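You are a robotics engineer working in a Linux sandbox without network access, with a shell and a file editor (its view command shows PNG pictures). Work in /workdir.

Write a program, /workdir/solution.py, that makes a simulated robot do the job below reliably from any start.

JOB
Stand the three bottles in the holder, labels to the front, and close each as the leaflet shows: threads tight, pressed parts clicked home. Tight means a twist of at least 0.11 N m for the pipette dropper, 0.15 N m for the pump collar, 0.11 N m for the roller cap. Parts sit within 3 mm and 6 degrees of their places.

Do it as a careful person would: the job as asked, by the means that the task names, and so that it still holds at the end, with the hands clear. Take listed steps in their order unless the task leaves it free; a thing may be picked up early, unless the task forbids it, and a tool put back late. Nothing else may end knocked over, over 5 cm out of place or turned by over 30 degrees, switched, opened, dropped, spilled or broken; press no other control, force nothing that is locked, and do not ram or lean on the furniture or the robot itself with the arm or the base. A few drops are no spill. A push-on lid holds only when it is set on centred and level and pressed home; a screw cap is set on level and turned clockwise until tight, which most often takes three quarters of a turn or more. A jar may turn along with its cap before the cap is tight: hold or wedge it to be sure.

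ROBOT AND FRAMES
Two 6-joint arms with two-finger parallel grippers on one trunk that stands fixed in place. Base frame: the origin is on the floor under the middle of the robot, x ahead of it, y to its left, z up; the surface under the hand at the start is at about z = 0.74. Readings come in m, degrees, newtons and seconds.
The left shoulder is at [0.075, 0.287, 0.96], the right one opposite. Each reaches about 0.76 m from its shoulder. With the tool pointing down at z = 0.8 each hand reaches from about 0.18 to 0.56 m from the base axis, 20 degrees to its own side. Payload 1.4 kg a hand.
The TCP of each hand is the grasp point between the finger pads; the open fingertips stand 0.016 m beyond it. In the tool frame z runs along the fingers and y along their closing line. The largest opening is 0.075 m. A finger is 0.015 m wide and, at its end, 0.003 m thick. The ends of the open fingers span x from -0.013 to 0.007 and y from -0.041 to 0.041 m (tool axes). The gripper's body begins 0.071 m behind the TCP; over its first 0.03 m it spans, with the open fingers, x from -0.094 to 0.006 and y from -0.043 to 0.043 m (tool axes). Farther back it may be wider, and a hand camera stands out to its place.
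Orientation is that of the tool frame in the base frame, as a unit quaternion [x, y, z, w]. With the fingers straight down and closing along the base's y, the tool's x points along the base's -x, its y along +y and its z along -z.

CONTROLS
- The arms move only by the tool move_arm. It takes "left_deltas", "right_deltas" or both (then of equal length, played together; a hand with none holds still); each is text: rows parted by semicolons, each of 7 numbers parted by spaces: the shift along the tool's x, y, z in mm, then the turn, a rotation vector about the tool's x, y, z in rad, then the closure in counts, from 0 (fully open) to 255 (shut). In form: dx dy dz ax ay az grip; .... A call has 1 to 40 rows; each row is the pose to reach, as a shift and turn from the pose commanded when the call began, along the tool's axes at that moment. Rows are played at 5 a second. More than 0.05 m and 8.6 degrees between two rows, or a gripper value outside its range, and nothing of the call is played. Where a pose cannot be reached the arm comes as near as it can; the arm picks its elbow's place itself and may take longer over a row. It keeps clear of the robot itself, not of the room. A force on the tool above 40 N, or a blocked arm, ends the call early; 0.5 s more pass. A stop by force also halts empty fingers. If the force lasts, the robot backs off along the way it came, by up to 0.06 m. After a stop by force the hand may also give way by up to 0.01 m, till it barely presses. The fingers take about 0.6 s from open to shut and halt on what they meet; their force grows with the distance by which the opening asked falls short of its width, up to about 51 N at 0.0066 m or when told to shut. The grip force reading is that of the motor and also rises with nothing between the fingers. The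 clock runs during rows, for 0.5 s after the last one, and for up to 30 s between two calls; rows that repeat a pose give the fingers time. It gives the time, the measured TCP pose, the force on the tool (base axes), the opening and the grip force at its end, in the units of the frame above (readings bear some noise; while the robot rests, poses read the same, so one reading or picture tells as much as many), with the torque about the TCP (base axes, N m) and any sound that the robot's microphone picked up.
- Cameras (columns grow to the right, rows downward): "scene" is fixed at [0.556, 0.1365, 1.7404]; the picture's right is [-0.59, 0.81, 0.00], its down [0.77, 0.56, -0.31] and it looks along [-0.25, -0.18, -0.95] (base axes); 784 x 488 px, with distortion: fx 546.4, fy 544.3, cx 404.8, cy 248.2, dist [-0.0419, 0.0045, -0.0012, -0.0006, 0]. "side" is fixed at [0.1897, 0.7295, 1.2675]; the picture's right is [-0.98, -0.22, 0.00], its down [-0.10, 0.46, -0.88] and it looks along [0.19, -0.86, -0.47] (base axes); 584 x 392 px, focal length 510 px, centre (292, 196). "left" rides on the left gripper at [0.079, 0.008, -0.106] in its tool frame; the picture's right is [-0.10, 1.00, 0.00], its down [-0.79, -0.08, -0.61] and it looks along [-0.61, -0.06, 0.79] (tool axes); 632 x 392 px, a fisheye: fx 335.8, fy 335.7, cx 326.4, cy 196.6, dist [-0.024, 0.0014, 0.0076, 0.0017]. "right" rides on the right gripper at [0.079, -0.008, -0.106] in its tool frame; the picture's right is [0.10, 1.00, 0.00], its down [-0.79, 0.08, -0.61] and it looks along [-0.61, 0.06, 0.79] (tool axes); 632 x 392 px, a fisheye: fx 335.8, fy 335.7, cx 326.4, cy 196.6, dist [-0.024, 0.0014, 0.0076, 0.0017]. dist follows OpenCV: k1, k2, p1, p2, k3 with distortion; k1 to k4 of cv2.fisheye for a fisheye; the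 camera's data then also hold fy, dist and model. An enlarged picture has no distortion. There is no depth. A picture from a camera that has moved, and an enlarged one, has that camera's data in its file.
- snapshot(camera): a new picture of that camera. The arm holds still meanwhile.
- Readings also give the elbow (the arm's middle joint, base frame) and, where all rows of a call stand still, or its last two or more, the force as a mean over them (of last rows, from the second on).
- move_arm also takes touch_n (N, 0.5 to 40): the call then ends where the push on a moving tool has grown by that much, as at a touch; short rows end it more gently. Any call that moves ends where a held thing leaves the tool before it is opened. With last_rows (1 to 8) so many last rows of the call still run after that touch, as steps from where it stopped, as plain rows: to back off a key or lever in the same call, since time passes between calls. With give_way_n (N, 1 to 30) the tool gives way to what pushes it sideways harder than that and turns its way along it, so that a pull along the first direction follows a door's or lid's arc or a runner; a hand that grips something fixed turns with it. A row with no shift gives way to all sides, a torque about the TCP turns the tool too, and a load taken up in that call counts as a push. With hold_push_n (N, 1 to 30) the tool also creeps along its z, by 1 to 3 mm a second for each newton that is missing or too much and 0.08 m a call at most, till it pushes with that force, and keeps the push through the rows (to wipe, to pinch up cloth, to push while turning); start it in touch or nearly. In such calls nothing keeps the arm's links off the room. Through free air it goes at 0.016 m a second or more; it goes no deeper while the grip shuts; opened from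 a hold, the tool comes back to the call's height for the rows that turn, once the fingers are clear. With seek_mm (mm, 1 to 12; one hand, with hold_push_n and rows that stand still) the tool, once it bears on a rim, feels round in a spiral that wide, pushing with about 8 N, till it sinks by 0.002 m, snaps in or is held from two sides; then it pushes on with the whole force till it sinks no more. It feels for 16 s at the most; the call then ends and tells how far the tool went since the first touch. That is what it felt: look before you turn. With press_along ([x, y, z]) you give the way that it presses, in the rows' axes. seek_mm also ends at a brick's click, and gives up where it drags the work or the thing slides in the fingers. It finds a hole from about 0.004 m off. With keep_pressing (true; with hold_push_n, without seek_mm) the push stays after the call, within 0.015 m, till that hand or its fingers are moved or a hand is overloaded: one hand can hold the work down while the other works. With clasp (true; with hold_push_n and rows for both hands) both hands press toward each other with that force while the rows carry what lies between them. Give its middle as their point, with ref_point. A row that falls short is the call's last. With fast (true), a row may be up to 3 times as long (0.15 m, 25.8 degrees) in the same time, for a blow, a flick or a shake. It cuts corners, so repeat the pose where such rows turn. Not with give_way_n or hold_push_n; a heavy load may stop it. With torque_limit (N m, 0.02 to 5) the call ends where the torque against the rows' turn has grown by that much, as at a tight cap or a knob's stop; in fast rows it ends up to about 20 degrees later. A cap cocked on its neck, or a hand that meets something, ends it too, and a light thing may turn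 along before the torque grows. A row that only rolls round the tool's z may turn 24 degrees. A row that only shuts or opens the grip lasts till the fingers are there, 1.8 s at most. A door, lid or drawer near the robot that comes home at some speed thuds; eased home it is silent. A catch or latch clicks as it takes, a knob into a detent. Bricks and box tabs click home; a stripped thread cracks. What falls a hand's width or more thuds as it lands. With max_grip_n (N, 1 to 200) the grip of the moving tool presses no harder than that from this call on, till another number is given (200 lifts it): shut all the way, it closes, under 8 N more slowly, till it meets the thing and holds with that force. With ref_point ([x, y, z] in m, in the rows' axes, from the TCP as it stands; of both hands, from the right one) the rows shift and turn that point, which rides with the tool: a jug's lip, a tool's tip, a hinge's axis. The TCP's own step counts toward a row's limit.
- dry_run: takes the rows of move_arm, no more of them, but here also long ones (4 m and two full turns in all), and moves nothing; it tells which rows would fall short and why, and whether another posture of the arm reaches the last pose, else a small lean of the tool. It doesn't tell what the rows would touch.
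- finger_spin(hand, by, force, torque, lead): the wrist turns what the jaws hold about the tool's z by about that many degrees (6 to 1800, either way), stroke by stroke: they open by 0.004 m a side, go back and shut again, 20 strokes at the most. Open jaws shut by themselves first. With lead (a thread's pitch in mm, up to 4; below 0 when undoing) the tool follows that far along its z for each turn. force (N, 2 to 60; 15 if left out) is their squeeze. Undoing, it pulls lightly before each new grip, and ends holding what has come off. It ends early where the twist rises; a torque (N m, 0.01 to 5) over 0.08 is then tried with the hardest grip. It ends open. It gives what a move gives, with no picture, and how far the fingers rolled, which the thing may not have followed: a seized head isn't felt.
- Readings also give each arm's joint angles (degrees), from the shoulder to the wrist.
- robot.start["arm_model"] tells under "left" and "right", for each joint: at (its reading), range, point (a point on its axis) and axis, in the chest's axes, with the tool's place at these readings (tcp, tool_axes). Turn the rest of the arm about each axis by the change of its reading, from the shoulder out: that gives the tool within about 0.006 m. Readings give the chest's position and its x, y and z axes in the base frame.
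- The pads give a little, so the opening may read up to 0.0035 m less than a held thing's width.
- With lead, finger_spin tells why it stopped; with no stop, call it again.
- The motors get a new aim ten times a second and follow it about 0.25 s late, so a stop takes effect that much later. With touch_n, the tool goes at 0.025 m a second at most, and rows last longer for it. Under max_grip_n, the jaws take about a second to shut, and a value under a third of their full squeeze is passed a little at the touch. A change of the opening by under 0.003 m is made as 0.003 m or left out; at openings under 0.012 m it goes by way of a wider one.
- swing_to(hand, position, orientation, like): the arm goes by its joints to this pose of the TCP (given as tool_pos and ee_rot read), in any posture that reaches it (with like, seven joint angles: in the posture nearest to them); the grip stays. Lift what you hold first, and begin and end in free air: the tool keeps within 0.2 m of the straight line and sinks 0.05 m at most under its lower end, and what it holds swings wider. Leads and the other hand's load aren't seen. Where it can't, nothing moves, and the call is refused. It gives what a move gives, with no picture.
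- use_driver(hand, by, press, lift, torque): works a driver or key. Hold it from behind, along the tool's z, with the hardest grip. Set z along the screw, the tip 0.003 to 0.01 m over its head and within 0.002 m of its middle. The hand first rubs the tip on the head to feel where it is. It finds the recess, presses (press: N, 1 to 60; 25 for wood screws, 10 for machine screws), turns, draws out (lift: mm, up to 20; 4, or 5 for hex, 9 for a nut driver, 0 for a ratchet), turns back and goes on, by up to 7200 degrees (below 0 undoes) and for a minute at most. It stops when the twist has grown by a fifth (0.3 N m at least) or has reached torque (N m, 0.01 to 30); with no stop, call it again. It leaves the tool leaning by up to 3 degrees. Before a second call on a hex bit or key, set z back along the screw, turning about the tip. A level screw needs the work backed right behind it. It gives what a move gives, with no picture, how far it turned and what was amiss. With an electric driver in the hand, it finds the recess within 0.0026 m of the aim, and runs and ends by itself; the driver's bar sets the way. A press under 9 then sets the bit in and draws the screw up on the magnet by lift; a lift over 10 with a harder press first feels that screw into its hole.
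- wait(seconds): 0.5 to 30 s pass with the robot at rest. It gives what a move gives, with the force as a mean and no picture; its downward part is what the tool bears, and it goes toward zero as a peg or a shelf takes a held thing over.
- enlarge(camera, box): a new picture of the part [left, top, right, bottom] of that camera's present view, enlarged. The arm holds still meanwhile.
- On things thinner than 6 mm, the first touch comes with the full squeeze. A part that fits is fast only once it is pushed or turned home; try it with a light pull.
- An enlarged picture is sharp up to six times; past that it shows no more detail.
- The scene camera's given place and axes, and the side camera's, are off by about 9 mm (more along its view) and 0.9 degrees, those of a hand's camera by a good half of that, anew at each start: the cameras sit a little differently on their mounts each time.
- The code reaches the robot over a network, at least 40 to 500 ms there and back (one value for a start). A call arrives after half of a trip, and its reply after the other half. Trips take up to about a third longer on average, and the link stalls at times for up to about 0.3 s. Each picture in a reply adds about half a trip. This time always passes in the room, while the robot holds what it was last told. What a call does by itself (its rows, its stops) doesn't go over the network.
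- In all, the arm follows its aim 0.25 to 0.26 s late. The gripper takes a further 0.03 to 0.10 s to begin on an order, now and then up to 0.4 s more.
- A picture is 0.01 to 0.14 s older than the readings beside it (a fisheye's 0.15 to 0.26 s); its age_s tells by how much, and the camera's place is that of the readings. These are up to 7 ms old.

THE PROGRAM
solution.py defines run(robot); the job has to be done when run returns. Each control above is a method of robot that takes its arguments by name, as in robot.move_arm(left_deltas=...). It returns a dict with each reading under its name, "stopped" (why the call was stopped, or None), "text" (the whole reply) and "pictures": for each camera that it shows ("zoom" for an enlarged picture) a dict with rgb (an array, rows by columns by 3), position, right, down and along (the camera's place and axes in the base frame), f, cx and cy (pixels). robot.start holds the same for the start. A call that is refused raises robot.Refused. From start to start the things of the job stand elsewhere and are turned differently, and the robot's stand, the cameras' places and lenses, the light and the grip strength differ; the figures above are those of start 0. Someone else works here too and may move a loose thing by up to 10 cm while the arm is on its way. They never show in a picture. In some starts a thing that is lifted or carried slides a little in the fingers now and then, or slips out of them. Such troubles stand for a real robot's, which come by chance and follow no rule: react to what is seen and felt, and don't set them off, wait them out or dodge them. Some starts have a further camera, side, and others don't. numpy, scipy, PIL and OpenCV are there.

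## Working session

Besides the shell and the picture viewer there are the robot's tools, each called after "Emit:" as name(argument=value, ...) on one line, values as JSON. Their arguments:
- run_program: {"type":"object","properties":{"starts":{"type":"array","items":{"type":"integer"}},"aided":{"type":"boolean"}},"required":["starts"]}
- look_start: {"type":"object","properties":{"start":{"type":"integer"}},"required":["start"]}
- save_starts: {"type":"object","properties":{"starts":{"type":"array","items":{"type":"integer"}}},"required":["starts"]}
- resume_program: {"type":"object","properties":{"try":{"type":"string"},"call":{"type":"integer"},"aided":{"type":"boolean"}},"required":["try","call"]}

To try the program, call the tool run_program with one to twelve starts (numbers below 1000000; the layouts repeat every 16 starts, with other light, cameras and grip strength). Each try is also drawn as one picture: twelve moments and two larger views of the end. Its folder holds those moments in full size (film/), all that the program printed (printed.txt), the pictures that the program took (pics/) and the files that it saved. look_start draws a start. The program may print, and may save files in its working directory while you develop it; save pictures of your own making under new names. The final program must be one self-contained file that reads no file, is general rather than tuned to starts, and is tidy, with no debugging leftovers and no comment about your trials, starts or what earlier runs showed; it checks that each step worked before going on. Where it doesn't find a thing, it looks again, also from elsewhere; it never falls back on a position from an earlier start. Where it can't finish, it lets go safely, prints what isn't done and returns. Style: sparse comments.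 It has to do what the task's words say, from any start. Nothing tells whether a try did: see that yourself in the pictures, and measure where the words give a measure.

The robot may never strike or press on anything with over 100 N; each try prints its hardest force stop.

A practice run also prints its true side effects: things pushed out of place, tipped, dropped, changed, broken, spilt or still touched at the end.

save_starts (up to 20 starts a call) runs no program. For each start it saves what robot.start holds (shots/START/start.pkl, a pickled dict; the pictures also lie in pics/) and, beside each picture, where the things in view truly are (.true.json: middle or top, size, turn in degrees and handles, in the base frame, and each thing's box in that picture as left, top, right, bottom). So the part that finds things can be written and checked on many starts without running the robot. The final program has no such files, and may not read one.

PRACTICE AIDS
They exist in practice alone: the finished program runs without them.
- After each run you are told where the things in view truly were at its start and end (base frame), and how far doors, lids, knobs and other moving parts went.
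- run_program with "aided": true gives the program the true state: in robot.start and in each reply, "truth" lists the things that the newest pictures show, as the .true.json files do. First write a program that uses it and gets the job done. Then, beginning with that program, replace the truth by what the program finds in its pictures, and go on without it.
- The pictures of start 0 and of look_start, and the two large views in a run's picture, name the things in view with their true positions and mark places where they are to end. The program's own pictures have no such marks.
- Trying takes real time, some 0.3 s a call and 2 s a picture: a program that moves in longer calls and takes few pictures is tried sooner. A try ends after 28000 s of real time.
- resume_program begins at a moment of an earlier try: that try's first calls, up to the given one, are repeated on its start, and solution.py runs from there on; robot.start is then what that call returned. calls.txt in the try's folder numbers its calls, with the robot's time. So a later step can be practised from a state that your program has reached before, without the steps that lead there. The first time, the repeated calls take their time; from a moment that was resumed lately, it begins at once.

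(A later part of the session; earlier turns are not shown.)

```bash
cd /workdir && cat src/g_plan.py src/h_cell.py src/i_find.py
```

```text
# ---------------------------------------------------------------- planning

TIP = 15.8
SPINS = np.arange(36) * 10 * DEG
LEANS = np.array([-24, -17, -9, 0, 8, 15, 22, 28, 34, 40, 46]) * DEG

# The hand as boxes (x from, x to, y from, y to, z from, z to), with y to either side; the fingers' y counts from the pad.
FINGER_BOXES = np.array([[-9, 6, 0, 3.5, 11, TIP], [-14, 6, 0, 4.5, 6, 11], [-23, 6, 0, 6.5, -4, 6],
                         [-32, 6, 0, 9, -14, -4], [-48, 7, 0, 16, -30, -14], [-70, 8, 0, 26, -55, -30]], float)
BODY_BOXES = np.array([[-100, 12, 0, 62, -135, -52], [-92, 4, 0, 48, -240, -135],
                       [60, 112, 0, 30, -142, -90], [0, 70, 0, 22, -150, -105]], float)
CORNERS = np.array([[x, y, z] for x in (0, 1) for y in (2, 3) for z in (4, 5)])


def stands(T):
    return abs(T[2, 2]) > 0.7


class Hold:
    """How a part is held: the fingertips' height on it when it stands, the place on its axis when it lies,
    its width there, the squeeze, the play in height, and the span of a picture that shows it well."""

    def __init__(self, height, waist, width, squeeze, play, span):
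        self.height, self.waist, self.width, self.squeeze = height, waist, width, squeeze
        self.play, self.span = play, span
        self.opening = width + 13

    def point(self, T):
        return apply(T, [0, 0, self.height]) if stands(T) else apply(T, [0, 0, self.waist]) - 4 * UP

    def tool(self, T, spin, lean):
        heading = bearing(T[:3, 0] if stands(T) else T[:3, 2]) + spin
        return tool_pose(self.point(T), heading, lean) @ pose([-np.clip(8 * lean, -3, 3), 0, -TIP])


class Room:
    """What a hand has to keep clear of."""

    def __init__(self, things, without=()):
        skins = [apply(t.pose(), t.skin) for t in things if t.known and t not in without]
        self.points = np.vstack(skins + [np.zeros((1, 3))])
        self.groups = [apply(t.pose(), t.solid.hull()) for t in things if t.known and not isinstance(t.parent.parent, Joints)]
        self.nearest_back = min([g[:, 0].max() for g in self.groups if np.ptp(g[:, :2], axis=0).max() > 110] + [700])

    def back(self, p):
        """The leaflet leans back from somewhere behind the things."""
        near = [g[:, 0].max() for g in self.groups if norm(g.mean(0)[:2] - p[:2]) < 150]
        return max(near + [self.nearest_back]) + 25

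    def clearance(self, T, opening):
        boxes = np.vstack([FINGER_BOXES + np.array([0, 0, 1, 1, 0, 0]) * opening / 2, BODY_BOXES])
        P = apply(inv(T), self.points[self.points[:, 2] > T[2, 3] - 140])
        P[:, 1] = np.abs(P[:, 1])
        P = P[(P[:, 1] < 80) & (np.abs(P[:, 0]) < 130) & (P[:, 2] < 36), None]
        outside = np.maximum(boxes[:, ::2] - P, P - boxes[:, 1::2])
        gaps = np.linalg.norm(np.maximum(outside, 0), axis=2) + np.minimum(outside.max(2), 0)
        corners = boxes[:, CORNERS]
        corners = apply(T, np.concatenate([corners, corners * [1, -1, 1]], 1))
        floor = min(corners[:4, :, 2].min() - TABLE + 2, corners[4:, :, 2].min() - TABLE - 9)
        wall = (self.back(T[:3, 3]) + 0.36 * (corners[..., 2] - TABLE) - corners[..., 0]).min()
        return min(gaps.min(initial=20), floor, wall)


def strain(arm, T):
    """What it costs the arm to take a pose; without end if it can't."""
    q = arm.solve(T)
    room = -1 if q is None else arm.chain.room(q) / DEG
    return np.inf if room < 3 else 0.1 * max(0, 13 - room) + 0.25 * q[5] ** 2 + 0.3 * q[4] ** 2


def posture_cost(arm, room, T, opening, lift):
    cost = max(strain(arm, T), strain(arm, raised(T, lift)))
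    if np.isfinite(cost):
        gap = room.clearance(T, opening)
        cost += np.inf if gap < 0.5 else 0.06 * max(0, 9 - gap) ** 2
    return cost


def spin_costs(arm, room, T, hold, lean, lift, spins=SPINS):
    return np.array([posture_cost(arm, room, hold.tool(T, spin, lean), hold.opening, lift) for spin in spins])


def lean_cost(lean):
    return ((lean - 12 * DEG) / (17 * DEG)) ** 2


def turn_costs(arm, room, seat, hold, part_in_tool, turns=SPINS):
    """What it costs to bring a part to its seat, for each turn about its axis. Held from the side, it goes in part way."""
    rise = 0 if stands(part_in_tool) else max(0, seat.entry - 26)
    return np.array([posture_cost(arm, room, seat.pose() @ pose([0, 0, rise], rot_z(turn)) @ inv(part_in_tool),
                                  hold.opening, seat.clear + 22 - rise) for turn in turns])


def plan_carry(cell, part, hold, seat, lift):
    """The arm, spin and lean to take a part with, and where to put it down if it can't go to its seat that way."""
    room, T = cell.room(part), part.pose()
    usable = np.arange(36) if stands(T) else np.array([0, 18])
    ways = [(arm, lean) for arm in cell.arms for lean in LEANS if lean > -0.2 or not stands(T)]
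    here, there = np.full((2, len(ways), 36), np.inf)
    for i, (arm, lean) in enumerate(ways):
        here[i, usable] = spin_costs(arm, room, T, hold, lean, lift, SPINS[usable]) + lean_cost(lean) / 2
        for s in [0] if stands(T) else usable:
            costs = turn_costs(arm, room, seat, hold, inv(hold.tool(T, SPINS[s], lean)) @ T) + lean_cost(lean) / 2
            there[i, usable if stands(T) else s] = costs if seat.keyed else costs.min()
    direct = here + there
    best = (direct.min(), *np.unravel_index(direct.argmin(), direct.shape), None)
    dbg('PLAN direct', part.name, best[0], 'here', here.min(), 'there', there.min())  #D
    others = cKDTree(room.points)
    for spot in [hold.point(T), *cell.spots] if best[0] > 3 + here.min() + there.min() else ():
        placed = shifted(T, [*(spot - hold.point(T))[:2], 0])
        turns = [turned(placed, a * UP, hold.point(placed)) for a in SPINS]
        free = [others.query(apply(turn, part.skin[::5]))[0].min() > 9 for turn in turns]
        if not any(free):
            continue
        middle = np.array([spin_costs(arm, room, placed, hold, lean, lift) + lean_cost(lean) / 2
                           if np.isfinite(min(a.min(), b.min())) else np.full(36, np.inf)
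                           for (arm, lean), a, b in zip(ways, here, there)])
        for k in np.flatnonzero(free):
            first, second = (ends + np.roll(middle, -k, 1) for ends in (here, there))
            cost = first.min() + second.min() + 3
            if cost < best[0]:
                best = (cost, *np.unravel_index(first.argmin(), first.shape), turns[k])
    cost, way, s, via = best
    if not np.isfinite(cost):
        raise Failed("no arm can take the %s to its place" % part.name)
    dbg('PLAN', part.name, cost, ways[way][0].side, 'lean', ways[way][1] / DEG, 'spin', SPINS[s] / DEG, 'via', via is not None and via[:3, 3])  #D
    return ways[way][0], SPINS[s], ways[way][1], via


def plan_strokes(cell, part, hold):
    """The arm, the lean, the first spin and the sweep that turn a closure farthest at little strain."""
    room, best = cell.room(part), (np.inf,)
    for arm in cell.arms:
        for lean in LEANS[LEANS >= 0]:
            costs = spin_costs(arm, room, part.pose(), hold, lean, 30)
            for n in range(5, 20):
                cost = np.max([np.roll(costs, k) for k in range(n)], 0) + lean_cost(lean) + 40 / n
                if cost.min() < best[0]:
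                    best = cost.min(), arm, lean, SPINS[cost.argmin()], (n - 1) * SPINS[1]
    if len(best) == 1:
        raise Failed("no arm can turn the %s" % part.name)
    dbg('STROKES', part.name, best[0], best[1].side, np.array(best[2:]) / DEG)  #D
    return best[1:]
# ---------------------------------------------------------------- the cell

class Cell:
    """The robot and what is known of the things before it."""

    def __init__(self, robot):
        self.robot = robot
        self.belief = Belief()
        self.arms = [Arm(self, side, robot.start) for side in ("left", "right")]
        self.things = {name: Thing(self.belief, name) for name in SHAPES}
        self.clicked = False

    def call(self, name, **arguments):
        reply = getattr(self.robot, name)(**arguments)
        if reply.get("clock") is not None:
            for arm in self.arms:
                arm.note(reply)
        self.clicked |= any(word in reply["text"] for word in ("snap", "click"))
        return reply

    def room(self, *without):
        return Room(self.things.values(), without)

    def blockers(self, arm, but=None):
        back = inv(arm.camera.pose())
        things = [(t.solid, back @ t.pose()) for t in self.things.values() if t.known and t is not but]
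        return things + [(Fingers(arm.width, 0.6), inv(arm.camera.local))]

    def see(self, view, arm, thing, least=0.45, learn=True):
        return measure(view, arm.camera, thing, thing.solid, self.blockers(arm, thing), least, learn)

    def in_tray(self, point, margin=0.0):
        trays = [t for t in self.things.values() if t.known and "tray" in t.name]
        return any((np.abs(apply(inv(t.pose()), point)[:2]) < TRAY_HALF - margin).all() for t in trays)

    def look(self, arm, point, span, *things):
        view = arm.picture(point, span)
        return [self.see(view, arm, thing) for thing in things]

    def lowest(self, arm, q):
        T = arm.tool_at(q)
        corners = np.vstack([FINGER_BOXES, BODY_BOXES])[:, CORNERS].reshape(-1, 3)
        points = [corners, corners * [1, -1, 1]] + ([apply(arm.held.local, arm.held.solid.hull())] if arm.held else [])
        return apply(T, np.vstack(points))[:, 2].min()

    def lifted(self, arm, q, level, straight):
        """The posture raised until all of the hand is above the level: straight up where the arm reaches."""
        rise = level - self.lowest(arm, q)
        higher = arm.solve(raised(arm.tool_at(q), rise)) if straight and rise > 0 else None
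        if higher is not None and arm.chain.room(higher) > 0:
            return higher
        for _ in range(60):
            if self.lowest(arm, q) >= level:
                break
            q = q - DEG * SHOULDER_ONLY
        return q

    def travel(self, arm, goal, opening=None):
        """Goes up, across above all things, and down to the goal."""
        tops = [apply(t.pose(), t.solid.hull())[:, 2].max() for t in self.things.values() if t.known and t is not arm.held]
        level = max(tops + [TABLE + 87]) + 14
        start, end = self.lifted(arm, arm.q, level, True), self.lifted(arm, goal, level, True)
        across = [self.lifted(arm, q, level - 2, False) for q in arm.steps(start, end, 34)]
        up, down = arm.steps(arm.q, start, 24), arm.steps(end, goal, 20)
        aims = arm.led(up + across + down + [goal])
        arm.play(aims, [arm.opening] * len(up) + [opening or arm.opening] * (len(aims) - len(up)))

    def park(self, arm):
        q = np.array([np.sign(arm.chain.base[1]) * 32, 0, 8, -98, 0, 0]) * DEG
        if np.abs(arm.q - q).max() > 4 * DEG:
            self.travel(arm, q)

    def make_way(self, arm):
        self.park(self.arms[arm is self.arms[0]])
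# ---------------------------------------------------------------- finding

# Colours as ranges of the logarithms of red over green, blue over green, and brightness over white.
PAINTS = {
    "light": ([-0.22, -0.3, -0.6], [0.22, 0.16, 2]),
    "grey": ([-0.2, -0.2, -1.25], [0.2, 0.2, 2]),
    "black": ([-0.3, -0.4, -9], [0.4, 0.3, -0.7]),
    "brown": ([0.35, -9, -9], [9, -0.17, -0.1]),
    "green": ([-9, -9, -9], [0.0, -0.22, 2]),
    "blue": ([-9, 0.45, -9], [0.1, 9, 2]),
    "sky": ([-9, 0.16, -9], [-0.14, 0.56, 2]),
    "gold": ([0.08, -9, -0.9], [0.42, -0.4, 2]),
}


def patch(x, y, z, half_x, half_y):
    return Box([x - half_x, y - half_y, z], [x + half_x, y + half_y, z]).skin()[::2]


def core(name, low=-99, high=99):
    P = SHAPES[name].skin() * [0.75, 0.75, 1]
    return P[(P[:, 2] >= low) & (P[:, 2] <= high)]


# The colours that tell each thing, with points that show them; the first one leads the search.
COLOURS = {
    "rack": [("sky", patch(0, 0, RACK_TOP, 22, 12))],
    "white tray": [("light", patch(0, 0, 0, 75, 100))],
    "holder": [(paint, patch(k * POCKET_PITCH, 0, 21, 6, 6)) for paint, k in (("green", 0), ("brown", -1), ("blue", 1))],
    "brown bottle": [("brown", core("brown bottle", 55))],
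    "green bottle": [("green", core("green bottle", 55))],
    "blue bottle": [("blue", core("blue bottle", 55))],
    "dropper": [("gold", core("dropper", 55, 69)), ("black", core("dropper", 78))],
    "cap": [("black", core("cap"))],
    "collar": [("grey", core("collar"))],
    "button": [("black", core("button"))],
    "ball": [("light", core("ball"))],
    "wiper": [("light", core("wiper"))],
    "pump": [("light", core("pump", 0))],
    "cover": [("grey", core("cover"))],
}


# Places that the rack offers: its two holes, and its tray on either side.
ON_RACK = {
    "pump": [pose([x, 0, RACK_TOP]) for x in (-36, 36)],
    "dropper": [pose([x, 0, RACK_TOP - 53.2]) for x in (-36, 36)],
    "grey tray": [pose([0, y, 0]) for y in (-72, 72)],
}


def paint_map(view, paint):
    if paint not in view.maps:
        dullest = view.soft.min(2)
        white = np.median(view.soft[dullest >= np.percentile(dullest, 80)], 0)
        x = np.log((view.soft + 4) / (white + 4))
        tones = np.dstack([x[..., 0] - x[..., 1], x[..., 2] - x[..., 1], x.max(2)])
        low, high = PAINTS[paint]
        view.maps[paint] = np.clip(0.5 + np.minimum(tones - low, high - tones).min(2) / 0.16, 0, 1).astype(np.float32)
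    return view.maps[paint]


def paint_share(view, paint, points):
    uv = view.project(points)
    return float(view.sample(paint_map(view, paint), uv).mean())


def colour_fit(view, name, T):
    return np.prod([min(1.0, paint_share(view, paint, apply(T, P)) / 0.55) for paint, P in COLOURS[name]])


def rests(name, upright):
    """The poses in which a thing may rest on the level zero, at every turn that looks different."""
    solid = SHAPES[name]
    hull, radius = solid.hull(), bounds(solid)[1]
    if not upright:
        lying = pose([0, 0, hull[:, 0].max()], rot([0, np.pi / 2, 0]))
        sweep, step = 2 * np.pi, min(20 * DEG, 4.5 / radius)
    else:
        lying = np.eye(4)
        sweep = 0.1 if isinstance(solid, Lathe) else np.pi / 2 if "bottle" in name else 2 * np.pi if name == "holder" else np.pi
        step = min(15 * DEG, 7.0 / radius)
    return [pose(R=rot_z(a)) @ lying for a in np.linspace(0, sweep, int(np.ceil(sweep / step)), endpoint=False)]


def likely_places(view, name, poses, level, most=4):
    """Slides the thing's outline over the parts of the picture that have its colour; the best poses in the room."""
    solid, (paint, points) = SHAPES[name], COLOURS[name][0]
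    key, radius = points.mean(0), bounds(solid)[1]
    height = apply(poses[0], key)[2]
    pixel = (view.camera[2, 3] - level - height) / view.f * 1.1
    shrink = int(np.clip(round(radius / 45 / pixel), 1, 4))
    view, pixel = view.reduced(shrink), pixel * shrink
    blur = max(3, int(np.ptp(points, axis=0)[:2].min() / pixel))
    fits = cv2.blur(paint_map(view, paint), (blur, blur)) > 0.35
    fits &= cv2.blur(view.edge_maps(1).max(0), (int(2 * radius / pixel),) * 2) > 0.2
    uv = np.argwhere(fits[::2, ::2])[:, ::-1] * 2
    places = view.on_level(uv, level + height)
    near = np.linalg.norm(places - view.camera[:3, 3], axis=1) < 620
    tiles = (uv[near] // (110 if shrink < 3 else 55)) @ [1, 100]
    back, found = inv(view.camera), []
    for tile in np.unique(tiles):
        here = places[near][tiles == tile]
        for rest in poses:
            T = shifted(rest, here.mean(0) - apply(rest, key))
            score = view.match(solid, back @ T, (here - here.mean(0)) @ back[:3, :3].T, 1, most=60, whole=True)
            T = shifted(T, here[score.argmax()] - here.mean(0))
            found.append((score.max() * colour_fit(view, name, back @ T), T))
    best = []
    for score, T in sorted(found, key=lambda pair: -pair[0]):
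        apart = [np.abs(apply(T, solid.hull()) - apply(B, solid.hull())).max() for B in best]
        if score > 0.2 and len(best) < most and min(apart, default=np.inf) > 4 + radius / 4:
            best.append(T)
    return best


def suppose(cell, arm, thing, T):
    """Takes the thing to be where a picture suggests; T rests on the middle level between table and tray."""
    centre, fixture = apply(T, thing.middle), thing.name in FIXTURES
    level = FIXTURES.get(thing.name, TRAY_FLOOR if cell.in_tray(centre) else TABLE + 1)
    T = raised(T, level - FIXTURES.get(thing.name, TABLE + 2))
    if fixture or (stands(T) and cell.in_tray(centre, 12)):
        cov = doubt(60, 0.2, 0.15, 5) if fixture else doubt(60, 0.4, 1.5, 8)
    else:
        cov = doubt(60, 2, 2, 8) if stands(T) else doubt(60, 5, 9, 7)
    thing.put(cell.belief.room, T, about(T, centre, cov))
    seen, H, _ = cell.belief.relative(arm.camera, thing)
    across = np.linalg.svd(apply(seen, thing.middle)[None])[2][1:]
    H = across @ seen[:3, :3] @ adjoint(pose(-thing.middle))[:3] @ H
    cell.belief.assume(H, np.zeros(2), [1 + thing.radius / 40] * 2)


def place_guess(cell, arm, thing, T):
    if T[2, 3] < TABLE / 2:
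        thing.put(cell.things["rack"], T, doubt(1.2, 0.3, 1 * (thing.name not in FIXTURES), 0.3))
    else:
        suppose(cell, arm, thing, T)


def overlaps(cell, thing):
    P = apply(thing.pose(), thing.skin * [0.7, 0.7, 1])
    others = [t for t in cell.things.values() if t.known and t is not thing and t is not thing.parent]
    return any(t.solid.inside(apply(inv(t.pose()), P)).mean() > 0.15 for t in others)


def guess_fit(cell, arm, view, thing, T):
    place_guess(cell, arm, thing, T)
    fit = None if overlaps(cell, thing) else cell.see(view, arm, thing, 0.3, False)
    if fit is None:
        return 0.0
    whole = len(view.visible_edges(thing.solid, fit.T, (), 4.0, True)[0])
    return fit.support * min(1.0, fit.count / whole / 0.65)


def search(cell, arm, view, things, upright):
    """Looks for things in a wide picture. A part counts as found once a close picture bears it out."""
    guesses = []
    for thing in things:
        name = thing.name
        if upright and name in ON_RACK:
            places = ON_RACK[name] * cell.things["rack"].known
        else:
            places = likely_places(view, name, rests(name, upright), FIXTURES.get(name, TABLE + 2))
        guesses += [(guess_fit(cell, arm, view, thing, T), thing, T, thing.centre()) for T in places]
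    guesses = sorted((g for g in guesses if g[0] > 0.45), key=lambda g: -g[0])
    dbg(' guesses', upright, [(g[1].name, round(g[0], 2), np.round(g[3][:2]).tolist()) for g in guesses])  #D
    while guesses:
        _, thing, _, centre = guesses[0]
        rivals = [g for g in guesses if norm(g[3] - centre) < 14]
        close = view if thing.name in FIXTURES else arm.picture(centre, 2.4 * thing.radius + 30)
        scores = [guess_fit(cell, arm, close, *g[1:3]) for g in rivals]
        dbg(' rivals', [(g[1].name, round(s, 2)) for g, s in zip(rivals, scores)])  #D
        if max(scores) > 0.58:
            _, thing, T, _ = rivals[int(np.argmax(scores))]
            place_guess(cell, arm, thing, T)
            thing.known = bool(cell.see(close, arm, thing))
            dbg(' FOUND', thing.name, thing.centre(), thing.pose()[:3, 2], TRUTH(thing.name))  #D
        guesses = [g for g in guesses if norm(g[3] - centre) >= 14 and not g[1].known]
```

```bash
cd /workdir && cat src/j_hands.py src/k_job.py exp/dev.py exp/m2.py
```

```text
# ---------------------------------------------------------------- handling

class Seat:
    """Where a part goes on its base. Heights count from the seated part: the one at which it is clear of the base,
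    the one at which it first meets it, and that of the lip that meets. A keyed part has to be turned the right way."""

    def __init__(self, base, place, clear, entry, lip=0.0, keyed=False):
        self.base, self.local, self.keyed = base, place, keyed
        self.clear, self.entry, self.lip = clear, entry, lip

    def pose(self):
        return self.base.pose() @ self.local

    def mouth(self):
        return apply(self.pose(), [0, 0, self.entry + self.lip])

    def offset(self, part):
        """Where the part's lip is, seen from where it is to be."""
        return apply(inv(self.pose()) @ part.pose(), [0, 0, self.lip]) - [0, 0, self.lip]

    def assume_height(self, part, height, sigma):
        T, H, _ = part.belief.relative(self.base, part)
        H = T[2:3, :3] @ adjoint(pose([0, 0, -self.lip]))[:3] @ H
        part.belief.assume(H, [height - self.offset(part)[2]], [sigma])


def close_in(cell, arm, part, hold, spin, lean, slack=2.3):
    """Brings the open fingers round the part."""
    def goal():
        return hold.tool(part.pose(), spin, lean)

    def middle():
        return apply(part.pose(), [0, 0, hold.height])

    for _ in range(4):
        pad = apply(inv(goal()), middle())
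        miss = apply(inv(arm.tool.pose()), middle()) - pad
        drop = (apply(arm.tool.pose(), pad) - middle())[2]
        dbg(' close in', miss, drop)  #D
        if norm(miss) > 8:
            arm.follow(arm.line(goal(), 10))
        elif abs(drop) < hold.play and np.abs(miss[:2]).max() < slack:
            return
        arm.settle(arm.nudged(pad, middle(), [1, 3, 4]), True)
        cell.look(arm, middle(), hold.span, part)


def grip(arm, squeeze):
    arm.play([arm.q - arm.sag] * 3, [0] * 3, max_grip_n=squeeze)


def let_go(arm, opening):
    arm.play([arm.q - arm.sag] * 3, [arm.opening, opening, opening])


def reach_for(cell, arm, part, hold, spin, lean):
    cell.make_way(arm)
    over = arm.solve(hold.tool(part.pose(), spin, lean))
    top = apply(part.pose(), part.solid.hull())[:, 2].max()
    cell.travel(arm, cell.lifted(arm, over, top + 16, True), hold.opening)
    if not cell.look(arm, apply(part.pose(), [0, 0, hold.height]), 1.5 * hold.span, part)[0]:
        raise Failed("the %s isn't where it was" % part.name)
    close_in(cell, arm, part, hold, spin, lean)


def pick(cell, arm, part, hold, spin, lean, lift):
    reach_for(cell, arm, part, hold, spin, lean)
    grip(arm, hold.squeeze)
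    dbg(' gripped', arm.width)  #D
    if abs(arm.width + 1 - hold.width) > 4:
        raise Failed("the fingers missed the %s" % part.name)
    part.attach(arm.tool)
    arm.held = part
    about = adjoint(pose([0, 0, hold.height + 3]))
    part.loosen(about @ doubt(1.0, 0.5, 1.5, 1.5) @ about.T)
    _, H, _ = cell.belief.relative(arm.tool, part)
    across = (part.local[:3, :3] @ adjoint(pose([0, 0, -hold.height - 3]))[:3] @ H)[1:2]
    cell.belief.assume(across, -apply(part.local, [0, 0, hold.height + 3])[1:2], [0.3])
    arm.follow(arm.line(raised(arm.tool.pose(), lift), 10))
    if not cell.look(arm, apply(part.pose(), bounds(part.solid)[0]), hold.span, part)[0]:
        raise Failed("the %s isn't in the hand" % part.name)


def tool_over(arm, seat, turn, rise):
    return seat.pose() @ pose([0, 0, rise], rot_z(turn)) @ inv(arm.held.local)


def line_up(cell, arm, seat, turn, span):
    """Holds the part over its seat so that the shoulder alone can swing it in."""
    part = arm.held
    gap = max(11, seat.clear - seat.entry + 6)
    meeting = arm.solve(tool_over(arm, seat, turn, seat.entry))
    hover = meeting - SHOULDER_ONLY * gap / norm((part.place() - arm.chain.base)[:2])
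    arm.follow(arm.line(arm.tool_at(hover), 8))
    for attempt in range(5):
        if attempt or seat.offset(part)[2] < seat.entry + gap - 6:
            lip = apply(part.local, [0, 0, seat.lip])
            q = arm.nudged(lip, seat.mouth(), [1, 3, 4])
            low = seat.offset(part)[2] < seat.entry + gap - 6
            q[1] = q[1] + hover[1] - meeting[1] if low else arm.q[1]
            arm.settle(q, bool(low))
        cell.look(arm, seat.mouth() + gap / 2 * UP, span, part, seat.base)
        lip = apply(part.local, [0, 0, seat.lip])
        miss = apply(arm.tool_at(arm.nudged(lip, seat.mouth(), [1])), lip) - seat.mouth()
        dbg(' line up', miss, 'gap', seat.offset(part)[2] - seat.entry, 'tilt', rotvec(inv(seat.pose() @ pose(R=rot_z(turn))) @ part.pose()) / DEG, TRUTH(part.name), TRUTH(seat.base.name))  #D
        if norm(miss) < 0.3 + 0.08 * attempt:
            break


def swing_in(arm, seat, depth):
    """Lowers the part by the shoulder while friction holds the other joints."""
    held = arm.q - arm.sag
    lip = apply(arm.held.local, [0, 0, seat.lip])
    fall = arm.nudged(lip, seat.mouth() - depth * UP, [1])[1] - arm.q[1]
    rows = 4 + int(fall / (0.8 * DEG))
    arm.play([held + SHOULDER_ONLY * x for x in np.linspace(LEAD[1], LEAD[1] + 0.2 * DEG + fall, rows)])
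    dbg(' swung in', seat.offset(arm.held), 'entry', seat.entry, arm.force, 'lag', (arm.aim - arm.q) / DEG)  #D


def set_in(cell, arm, seat, turn, span):
    """Gets the part into the mouth of its seat. Where it lands on the rim, that tells how far off it is."""
    part = arm.held
    for _ in range(4):
        line_up(cell, arm, seat, turn, span)
        swing_in(arm, seat, 7)
        cell.look(arm, seat.mouth(), span, part, seat.base)
        dbg(' seen', seat.offset(part), TRUTH(part.name), TRUTH(seat.base.name))  #D
        if seat.offset(part)[2] < seat.entry - 3:
            return
        seat.assume_height(part, seat.entry - 0.3, 0.5)
        dbg(' resting', seat.offset(part), 'size %.2f%%' % (100 * part.size.share))  #D
        if seat.snug and norm(seat.offset(part)[:2]) < 0.8:
            return
    raise Failed("the %s doesn't go in" % part.name)


def bear_down(arm, sink, force, rows=4):
    """Goes straight down by some way and then pushes."""
    path = arm.line(raised(arm.tool.pose(), -max(sink, 0.1)), 5)
    goal = path[-1]
    aims = arm.led(path) if sink > 4 else []
    aims += [goal - arm.sag + arm.load(goal, [0, 0, -f]) for f in np.linspace(4, force, rows)]
    arm.play(aims)
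    return goal


def press(cell, arm, sink, most):
    """Pushes harder and harder until there is a click."""
    cell.clicked = False
    goal = bear_down(arm, sink, 8)
    for force in np.arange(12, most + 1, 5):
        if cell.clicked:
            break
        arm.play([goal - arm.sag + arm.load(goal, [0, 0, -force])] * 2)
        dbg(' press', force, arm.force, arm.tool.place() - arm.tool_at(goal)[:3, 3], cell.clicked)  #D
    arm.play([(arm.aim + goal) / 2, goal - arm.sag])
    return cell.clicked


def leave(cell, arm, seat, hold):
    part = arm.held
    part.attach(seat.base)
    let_go(arm, hold.opening)
    arm.held = None
    part.loosen(doubt(0.5, 1.0, 1.0, 1.0))
    withdraw(cell, arm, part, hold)


def withdraw(cell, arm, part, hold):
    top = apply(part.pose(), part.solid.hull())[:, 2].max()
    arm.follow(arm.steps(arm.q, cell.lifted(arm, arm.q, top + 10, True), 10))
    cell.look(arm, apply(part.pose(), [0, 0, hold.height]), 1.3 * hold.span, part.parent, part)
    dbg(' left', part.name, part.local[:3, 3], rotvec(part.local) / DEG, TRUTH(part.name))  #D


def bring(cell, arm, seat, turn):
    cell.travel(arm, arm.solve(tool_over(arm, seat, turn, seat.clear + 22)))
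    holder = cell.things["holder"]
    cell.look(arm, seat.mouth(), 170, holder, *[seat.base] * (seat.base is not holder))


def turn_by(arm, part, angle):
    """Turns the held closure clockwise along its thread with a light push, and reads the twist that this takes."""
    start, axis = arm.tool.pose(), part.place()
    angles = np.linspace(0, angle, int(angle / (13 * DEG)) + 2)[1:]
    path = [arm.solve(raised(turned(start, -a * UP, axis), -a * THREAD)) for a in angles]
    aims = [aim + arm.load(q, [0, 0, -3]) for aim, q in zip(arm.led(path), path)]
    arm.play(aims + aims[-1:], fast=True)
    dbg('  turn %.0f' % (rotvec(arm.tool.pose() @ inv(start))[2] / DEG), 'dz %.1f' % (arm.tool.place()[2] - start[2, 3]), arm.force, arm.torque, arm.width, TRUTH(part.name))  #D
    return arm.torque[2]


def screw(cell, part, hold, seat, tight):
    """Screws a closure down stroke by stroke. The grip is so light that it slips before the thread can strip."""
    arm, lean, spin, sweep = plan_strokes(cell, part, hold)
    reach_for(cell, arm, part, hold, spin, lean)
    free, squeeze, bias = np.inf, hold.squeeze, np.zeros(6)
    for stroke in range(int(7 * np.pi / sweep)):
        grip(arm, squeeze)
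        pieces, done = 1 if seat.offset(part)[2] > 1.3 + sweep * THREAD else int(sweep / (55 * DEG)) + 1, 0.0
        for _ in range(pieces):
            torque = turn_by(arm, part, sweep / pieces)
            free, done = min(free, torque), done + sweep / pieces
            if torque - free > 0.09:
                break
        twist_seen = torque - free
        for _ in range(5 * (twist_seen > 0.09)):
            if twist_seen > tight:
                break
            twist_seen = turn_by(arm, part, 4 * DEG) - free
        let_go(arm, hold.opening)
        if twist_seen > tight:
            break
        part.local = raised(part.local, -done * THREAD)
        part.loosen(doubt(0.3, 0.7, 0.7, 0))
        path = [arm.solve(hold.tool(part.pose(), spin - a, lean)) for a in np.linspace(done, 0, int(done / (20 * DEG)) + 2)[1:]]
        arm.play([aim + bias for aim in arm.led(path + path[-1:])], fast=True)
        dbg(' back', (arm.q - path[-1]) / DEG)  #D
        bias -= 0.7 * (arm.q - path[-1])
        cell.look(arm, apply(part.pose(), [0, 0, hold.height]), 1.3 * hold.span, part.parent, part)
        dbg(' height', part.local[:3, 3], TRUTH(part.name))  #D
        close_in(cell, arm, part, hold, spin, lean, 4.0)
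    withdraw(cell, arm, part, hold)
# ---------------------------------------------------------------- the job

BOTTLES = {"brown bottle": -POCKET_PITCH, "green bottle": 0.0, "blue bottle": POCKET_PITCH}
HOLDS = {
    "brown bottle": Hold(66, 45, 18, 35, 2.0, 120),
    "green bottle": Hold(66, 45, 20, 35, 2.0, 120),
    "blue bottle": Hold(66, 45, 16, 35, 2.0, 120),
    "wiper": Hold(9.4, 11, 17, 35, 0.8, 50),
    "dropper": Hold(58, 62, 25, 24, 2.0, 100),
    "pump": Hold(5, 8, 13, 25, 1.5, 75),
    "collar": Hold(4.5, 8, 26, 26, 1.8, 60),
    "button": Hold(5, 8, 14, 35, 1.5, 50),
    "cover": Hold(33, 35, 33, 30, 3.0, 85),
    "ball": Hold(10, 13, 15, 35, 1.0, 50),
    "cap": Hold(17, 22, 24, 24, 3.5, 70),
}
# The bottle, the height of the seated part on it, and the seat's clear, entry and lip heights.
SEATS = {
    "wiper": ("brown bottle", 66.0, 8.2, 8.2, 0),
    "dropper": ("brown bottle", 11.4, 68, 68, 0),
    "pump": ("green bottle", 74.0, 58, 58, -58),
    "collar": ("green bottle", 65.5, 30, 11, 6),
    "button": ("green bottle", 89.0, 6.2, 6.2, 0),
    "cover": ("green bottle", 62.3, 41, 17.5, 0),
    "ball": ("blue bottle", 66.0, 8.2, 8.2, 0),
    "cap": ("blue bottle", 62.7, 25.5, 18, 0),
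}


def seat_of(cell, name):
    if name in BOTTLES:
        depth = HOLDER_TOP - POCKET_FLOOR
        return Seat(cell.things["holder"], pose([BOTTLES[name], 0, POCKET_FLOOR]), depth, depth, keyed=True)
    bottle, height, *rest = SEATS[name]
    return Seat(cell.things[bottle], pose([0, 0, height]), *rest)


def put_on(cell, name, force):
    part, hold, seat = cell.things[name], HOLDS[name], seat_of(cell, name)
    lift = 66 if name == "pump" else 15
    _, arm, lean, spin, turn = best_carry(cell, part, hold, seat, lift, name in BOTTLES)
    pick(cell, arm, part, hold, spin, lean, lift)
    MARK('held ' + name)  #D
    bring(cell, arm, seat, turn)
    set_in(cell, arm, seat, turn, 1.3 * hold.span)
    MARK('in ' + name)  #D
    if force:
        press(cell, arm, seat.offset(part)[2], force)
    else:
        bear_down(arm, seat.offset(part)[2], 4, 2)
    dbg(' down', seat.offset(part), arm.force, TRUTH(name), TRUTH(seat.base.name))  #D
    leave(cell, arm, seat, hold)
    if name in BOTTLES and seat.offset(part)[2] < 3:
        seat.assume_height(part, 0, 0.1)
        dbg(' seated', seat.offset(part), 'size %.2f%%' % (100 * part.size.share))  #D
    dbg(' true', TRUTH(name), TRUTH(seat.base.name))  #D


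def survey(cell):
    holder = cell.things["holder"]
    for arm in cell.arms:
        cell.park(arm)
        view = arm.picture(apply(arm.tool.pose(), [0, 0, -15]), 200)
        measure(view, arm.camera, arm.tool, Fingers(arm.width))
    for arm in cell.arms:
        cell.make_way(arm)
        way = holder.place() - arm.chain.base
        for turn, lean in ((-0.6, 0), (0.3, 15)):
            p = arm.chain.base * [1, 1, 0] + unit(way[:2] @ np.eye(2, 3)) * min(norm(way[:2]) - 40, 420) + 930 * UP
            cell.travel(arm, arm.solve(tool_pose(p, bearing(way) + turn * np.sign(way[1]), lean * DEG)))
            cell.look(arm, holder.place(), 280, holder)
import base64, zlib, traceback
NAMES={'capping holder':'holder','dropper show bottle':'brown bottle','spray show bottle':'green bottle','roller show bottle':'blue bottle','spray pump':'pump','neck wiper':'wiper','pipette dropper':'dropper','pump collar':'collar','spray button':'button','spray cover':'cover','roller ball':'ball','roller cap':'cap','closure tray':'rack','show bottle tray':'white tray'}
DBG['truth']={}
def TRUTH(n):
    t=DBG['truth'].get(n)
    return '' if t is None else '<%s %s y%d t%d>'%(n[:6],np.round(np.r_[t['centre'][:2],t['foot_top_z']]*1000).astype(int),t['yaw'],t['tilt'])
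def truepose(t):
    n=NAMES[t['name']];c=np.array(t['centre'])*1000;R=rot_z(t['yaw']*DEG)
    if n=='holder': return pose([*c[:2],740],R)@pose([0,2,0])
    if n=='rack': return pose([*c[:2],744],R)@pose([0,72,0])
    if n=='white tray': return pose([*c[:2],744],R)
    if n=='dropper' and t['tilt']>30: return pose(c,rot_z((t['yaw']-90)*DEG)@rot([0,t['tilt']*DEG,0]))@pose([0,0,-49.5])
    return pose([*c[:2],808 if n=='pump' else 744],R)
def from_truth(cell):
    for n,t in DBG['truth'].items():
        th=cell.things[n];th.known=True;th.put(cell.belief.room,truepose(t),doubt(1.5,.1,.1,.7) if n!='dropper' else doubt(2,2,3,0))
SKIP=('belief','cell','robot','solid','skin','at','things','arms','frames')
def _enc(cell,v):
    if isinstance(v,(Frame,Size)): return('@f',cell.belief.frames.index(v))
    if isinstance(v,Arm): return('@a',cell.arms.index(v))
    return v
def _dec(cell,v):
    if isinstance(v,tuple) and len(v)==2 and isinstance(v[0],str) and v[0][0]=='@': return (cell.belief.frames if v[0]=='@f' else cell.arms)[v[1]]
    return v
def state(cell):
    def d(o):
        o=dict(vars(o))
        if 'chain' in o: o['chain']=vars(o['chain'])
        if 'lens' in o: o['lens']={k:v for k,v in o['lens'].items() if k!='rgb'}
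        return {k:_enc(cell,v) for k,v in o.items() if k not in SKIP}
    return dict(objs=[d(o) for o in[cell]+cell.arms+cell.belief.frames],cov=cell.belief.cov)
def restore(cell,S):
    fr=cell.belief.frames
    if len(S['objs'])<len(fr)+3:
        k=fr.index(cell.things['white tray']);new=fr[k:k+4];del fr[k:k+4];fr+=new;at=0
        for f in fr: n=f.at.stop-f.at.start;f.at=slice(at,at+n);at+=n
        cell.belief.cov[-14:]=cell.belief.cov[:,-14:]=0;cell.belief.cov[-1,-1]=cell.belief.cov[-8,-8]=4e-4
    for o,d in zip([cell]+cell.arms+cell.belief.frames,S['objs']):
        for k,v in d.items():
            if k=='chain': c=Chain.__new__(Chain);vars(c).update(v);v=c
            if k=='lens': v=dict(v,rgb=np.zeros((392,632,3),np.uint8))
            setattr(o,k,_dec(cell,v))
    n=len(S['cov']);cell.belief.cov[:n,:n]=S['cov']
def MARK(tag):
    dbg('=====',tag,'t=%.0f'%DBG.get('clock',0),'real %.0f'%(time.time()-DBG['t0']));dump('mark',(tag,zlib.compress(pickle.dumps(state(DBG['cell'])))))
_call=Cell.call
def _logged(self,name,**k):
    DBG['calls']+=1;r=_call(self,name,**k);DBG['cell']=self
    if r.get('clock') is not None: DBG['clock']=r['clock']
    for t in r.get('truth') or[]:
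        if t['name'] in NAMES: DBG['truth'][NAMES[t['name']]]=t
    extra=[l for l in r['text'].split('\n') if l and not l.startswith(('clock','left_','right_','chest','left joints','right joints','truth'))]
    if name not in('enlarge','snapshot') and(extra or r['stopped']): dbg('  TEXT',str(extra)[:400])
    return r
Cell.call=_logged
def _flush():
    if DBG.get('pic') is not None:
        P=DBG['pic'];P['fits']=[(_name(s),T,g,[(_name(b),B) for b,B in bl]) for s,T,g,bl in DBG['draw']];dump('pic',P)
    DBG['pic']=None;DBG['draw']=[]
def _name(s):
    return('F',s.width/1.02,s.margin) if isinstance(s,Fingers) else([n for n in SHAPES if SHAPES[n] is s]+['?'])[0]
_view=as_view
def as_view(p):
    v=_view(p);_flush();DBG['npic']+=1;cv2.imwrite('p%03d.jpg'%DBG['npic'],np.asarray(p['rgb'])[:,:,::-1],[1,97,cv2.IMWRITE_JPEG_SAMPLING_FACTOR,cv2.IMWRITE_JPEG_SAMPLING_FACTOR_444])
    DBG['pic']=dict({k:v for k,v in p.items() if k!='rgb'},n=DBG['npic'],at=DBG['calls'],truth=dict(DBG['truth']),state=zlib.compress(pickle.dumps(state(DBG['cell']))) if DBG.get('keep') else None);dbg(' pic',DBG['npic'],'f %d'%p['f'])
    return v
def begin(robot):
    DBG['t0']=time.time()
    for t in robot.start.get('truth') or[]:
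        if t['name'] in NAMES: DBG['truth'][NAMES[t['name']]]=t
    if RESUME:
        calls,start,S=pickle.loads(base64.b64decode(RESUME));now=robot.start
        class R:
            def __getattr__(s,k): return start if k=='start' else getattr(robot,k)
        cell=Cell(R());cell.robot=robot;restore(cell,pickle.loads(zlib.decompress(S)));DBG['calls']=0;DBG['base']=calls;dump('start',start)
    else:
        cell=Cell(robot);dump('start',{k:({c:dict(p,rgb=p['rgb'][:1,:1]) for c,p in v.items()} if k=='pictures' else v) for k,v in robot.start.items()})
    DBG['cell']=cell
    return cell
def steps(cell,*todo):
    for tag,f in todo:
        MARK(tag)
        try: f()
        except Exception as e:
            dbg('FAILED',traceback.format_exc()[-700:]);print('FAILED',tag,repr(e));break
    MARK('end');_flush()
def lookout(arm, target, turn=0.0):
    options = []
    for lean in LEANS[3:8]:
        T = tool_pose([0, 0, 0], bearing(target - arm.chain.base) + turn, lean)
        T = shifted(T, target - apply(T, arm.mount[:3, 3] + 380 * np.array([-0.24, 0, 0.97])))
        options.append((strain(arm, T) + (lean / (15 * DEG)) ** 2, len(options), T))
    return arm.solve(min(options)[2])
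def go(c):
    from_truth(c);DBG['keep']=True
    L,R=c.arms;seen=set()
    for arm in c.arms:
        c.park(arm)
        view = arm.picture(apply(arm.tool.pose(), [0, 0, -15]), 200)
        measure(view, arm.camera, arm.tool, Fingers(arm.width))
    for arm,x,y in((L,480,-40),(L,500,180),(R,480,-90),(R,450,-360)):
        c.make_way(arm);p=np.array([x,y,TABLE]);c.travel(arm,lookout(arm,p))
        view=arm.picture(p,380);from_truth2(c)
        for n in('holder','rack'): c.see(view,arm,c.things[n])
        if abs(y)>100:
            for n,t in c.things.items():
                if t.known and n not in('holder','rack') and t.place()[1]*y>0 and n not in('green bottle','blue bottle'):
                    dbg('zoom',n);arm.picture(apply(t.pose(),bounds(t.solid)[0]),150 if n=='dropper' else 110)
def from_truth2(cell):
    for n,t in DBG['truth'].items():
        th=cell.things[n]
        if not th.known: th.known=True;th.put(cell.belief.room,truepose(t),doubt(1.5,.1,.1,.7))
def run(robot):
    c=begin(robot)
    steps(c,('survey',lambda:go(c)))
```

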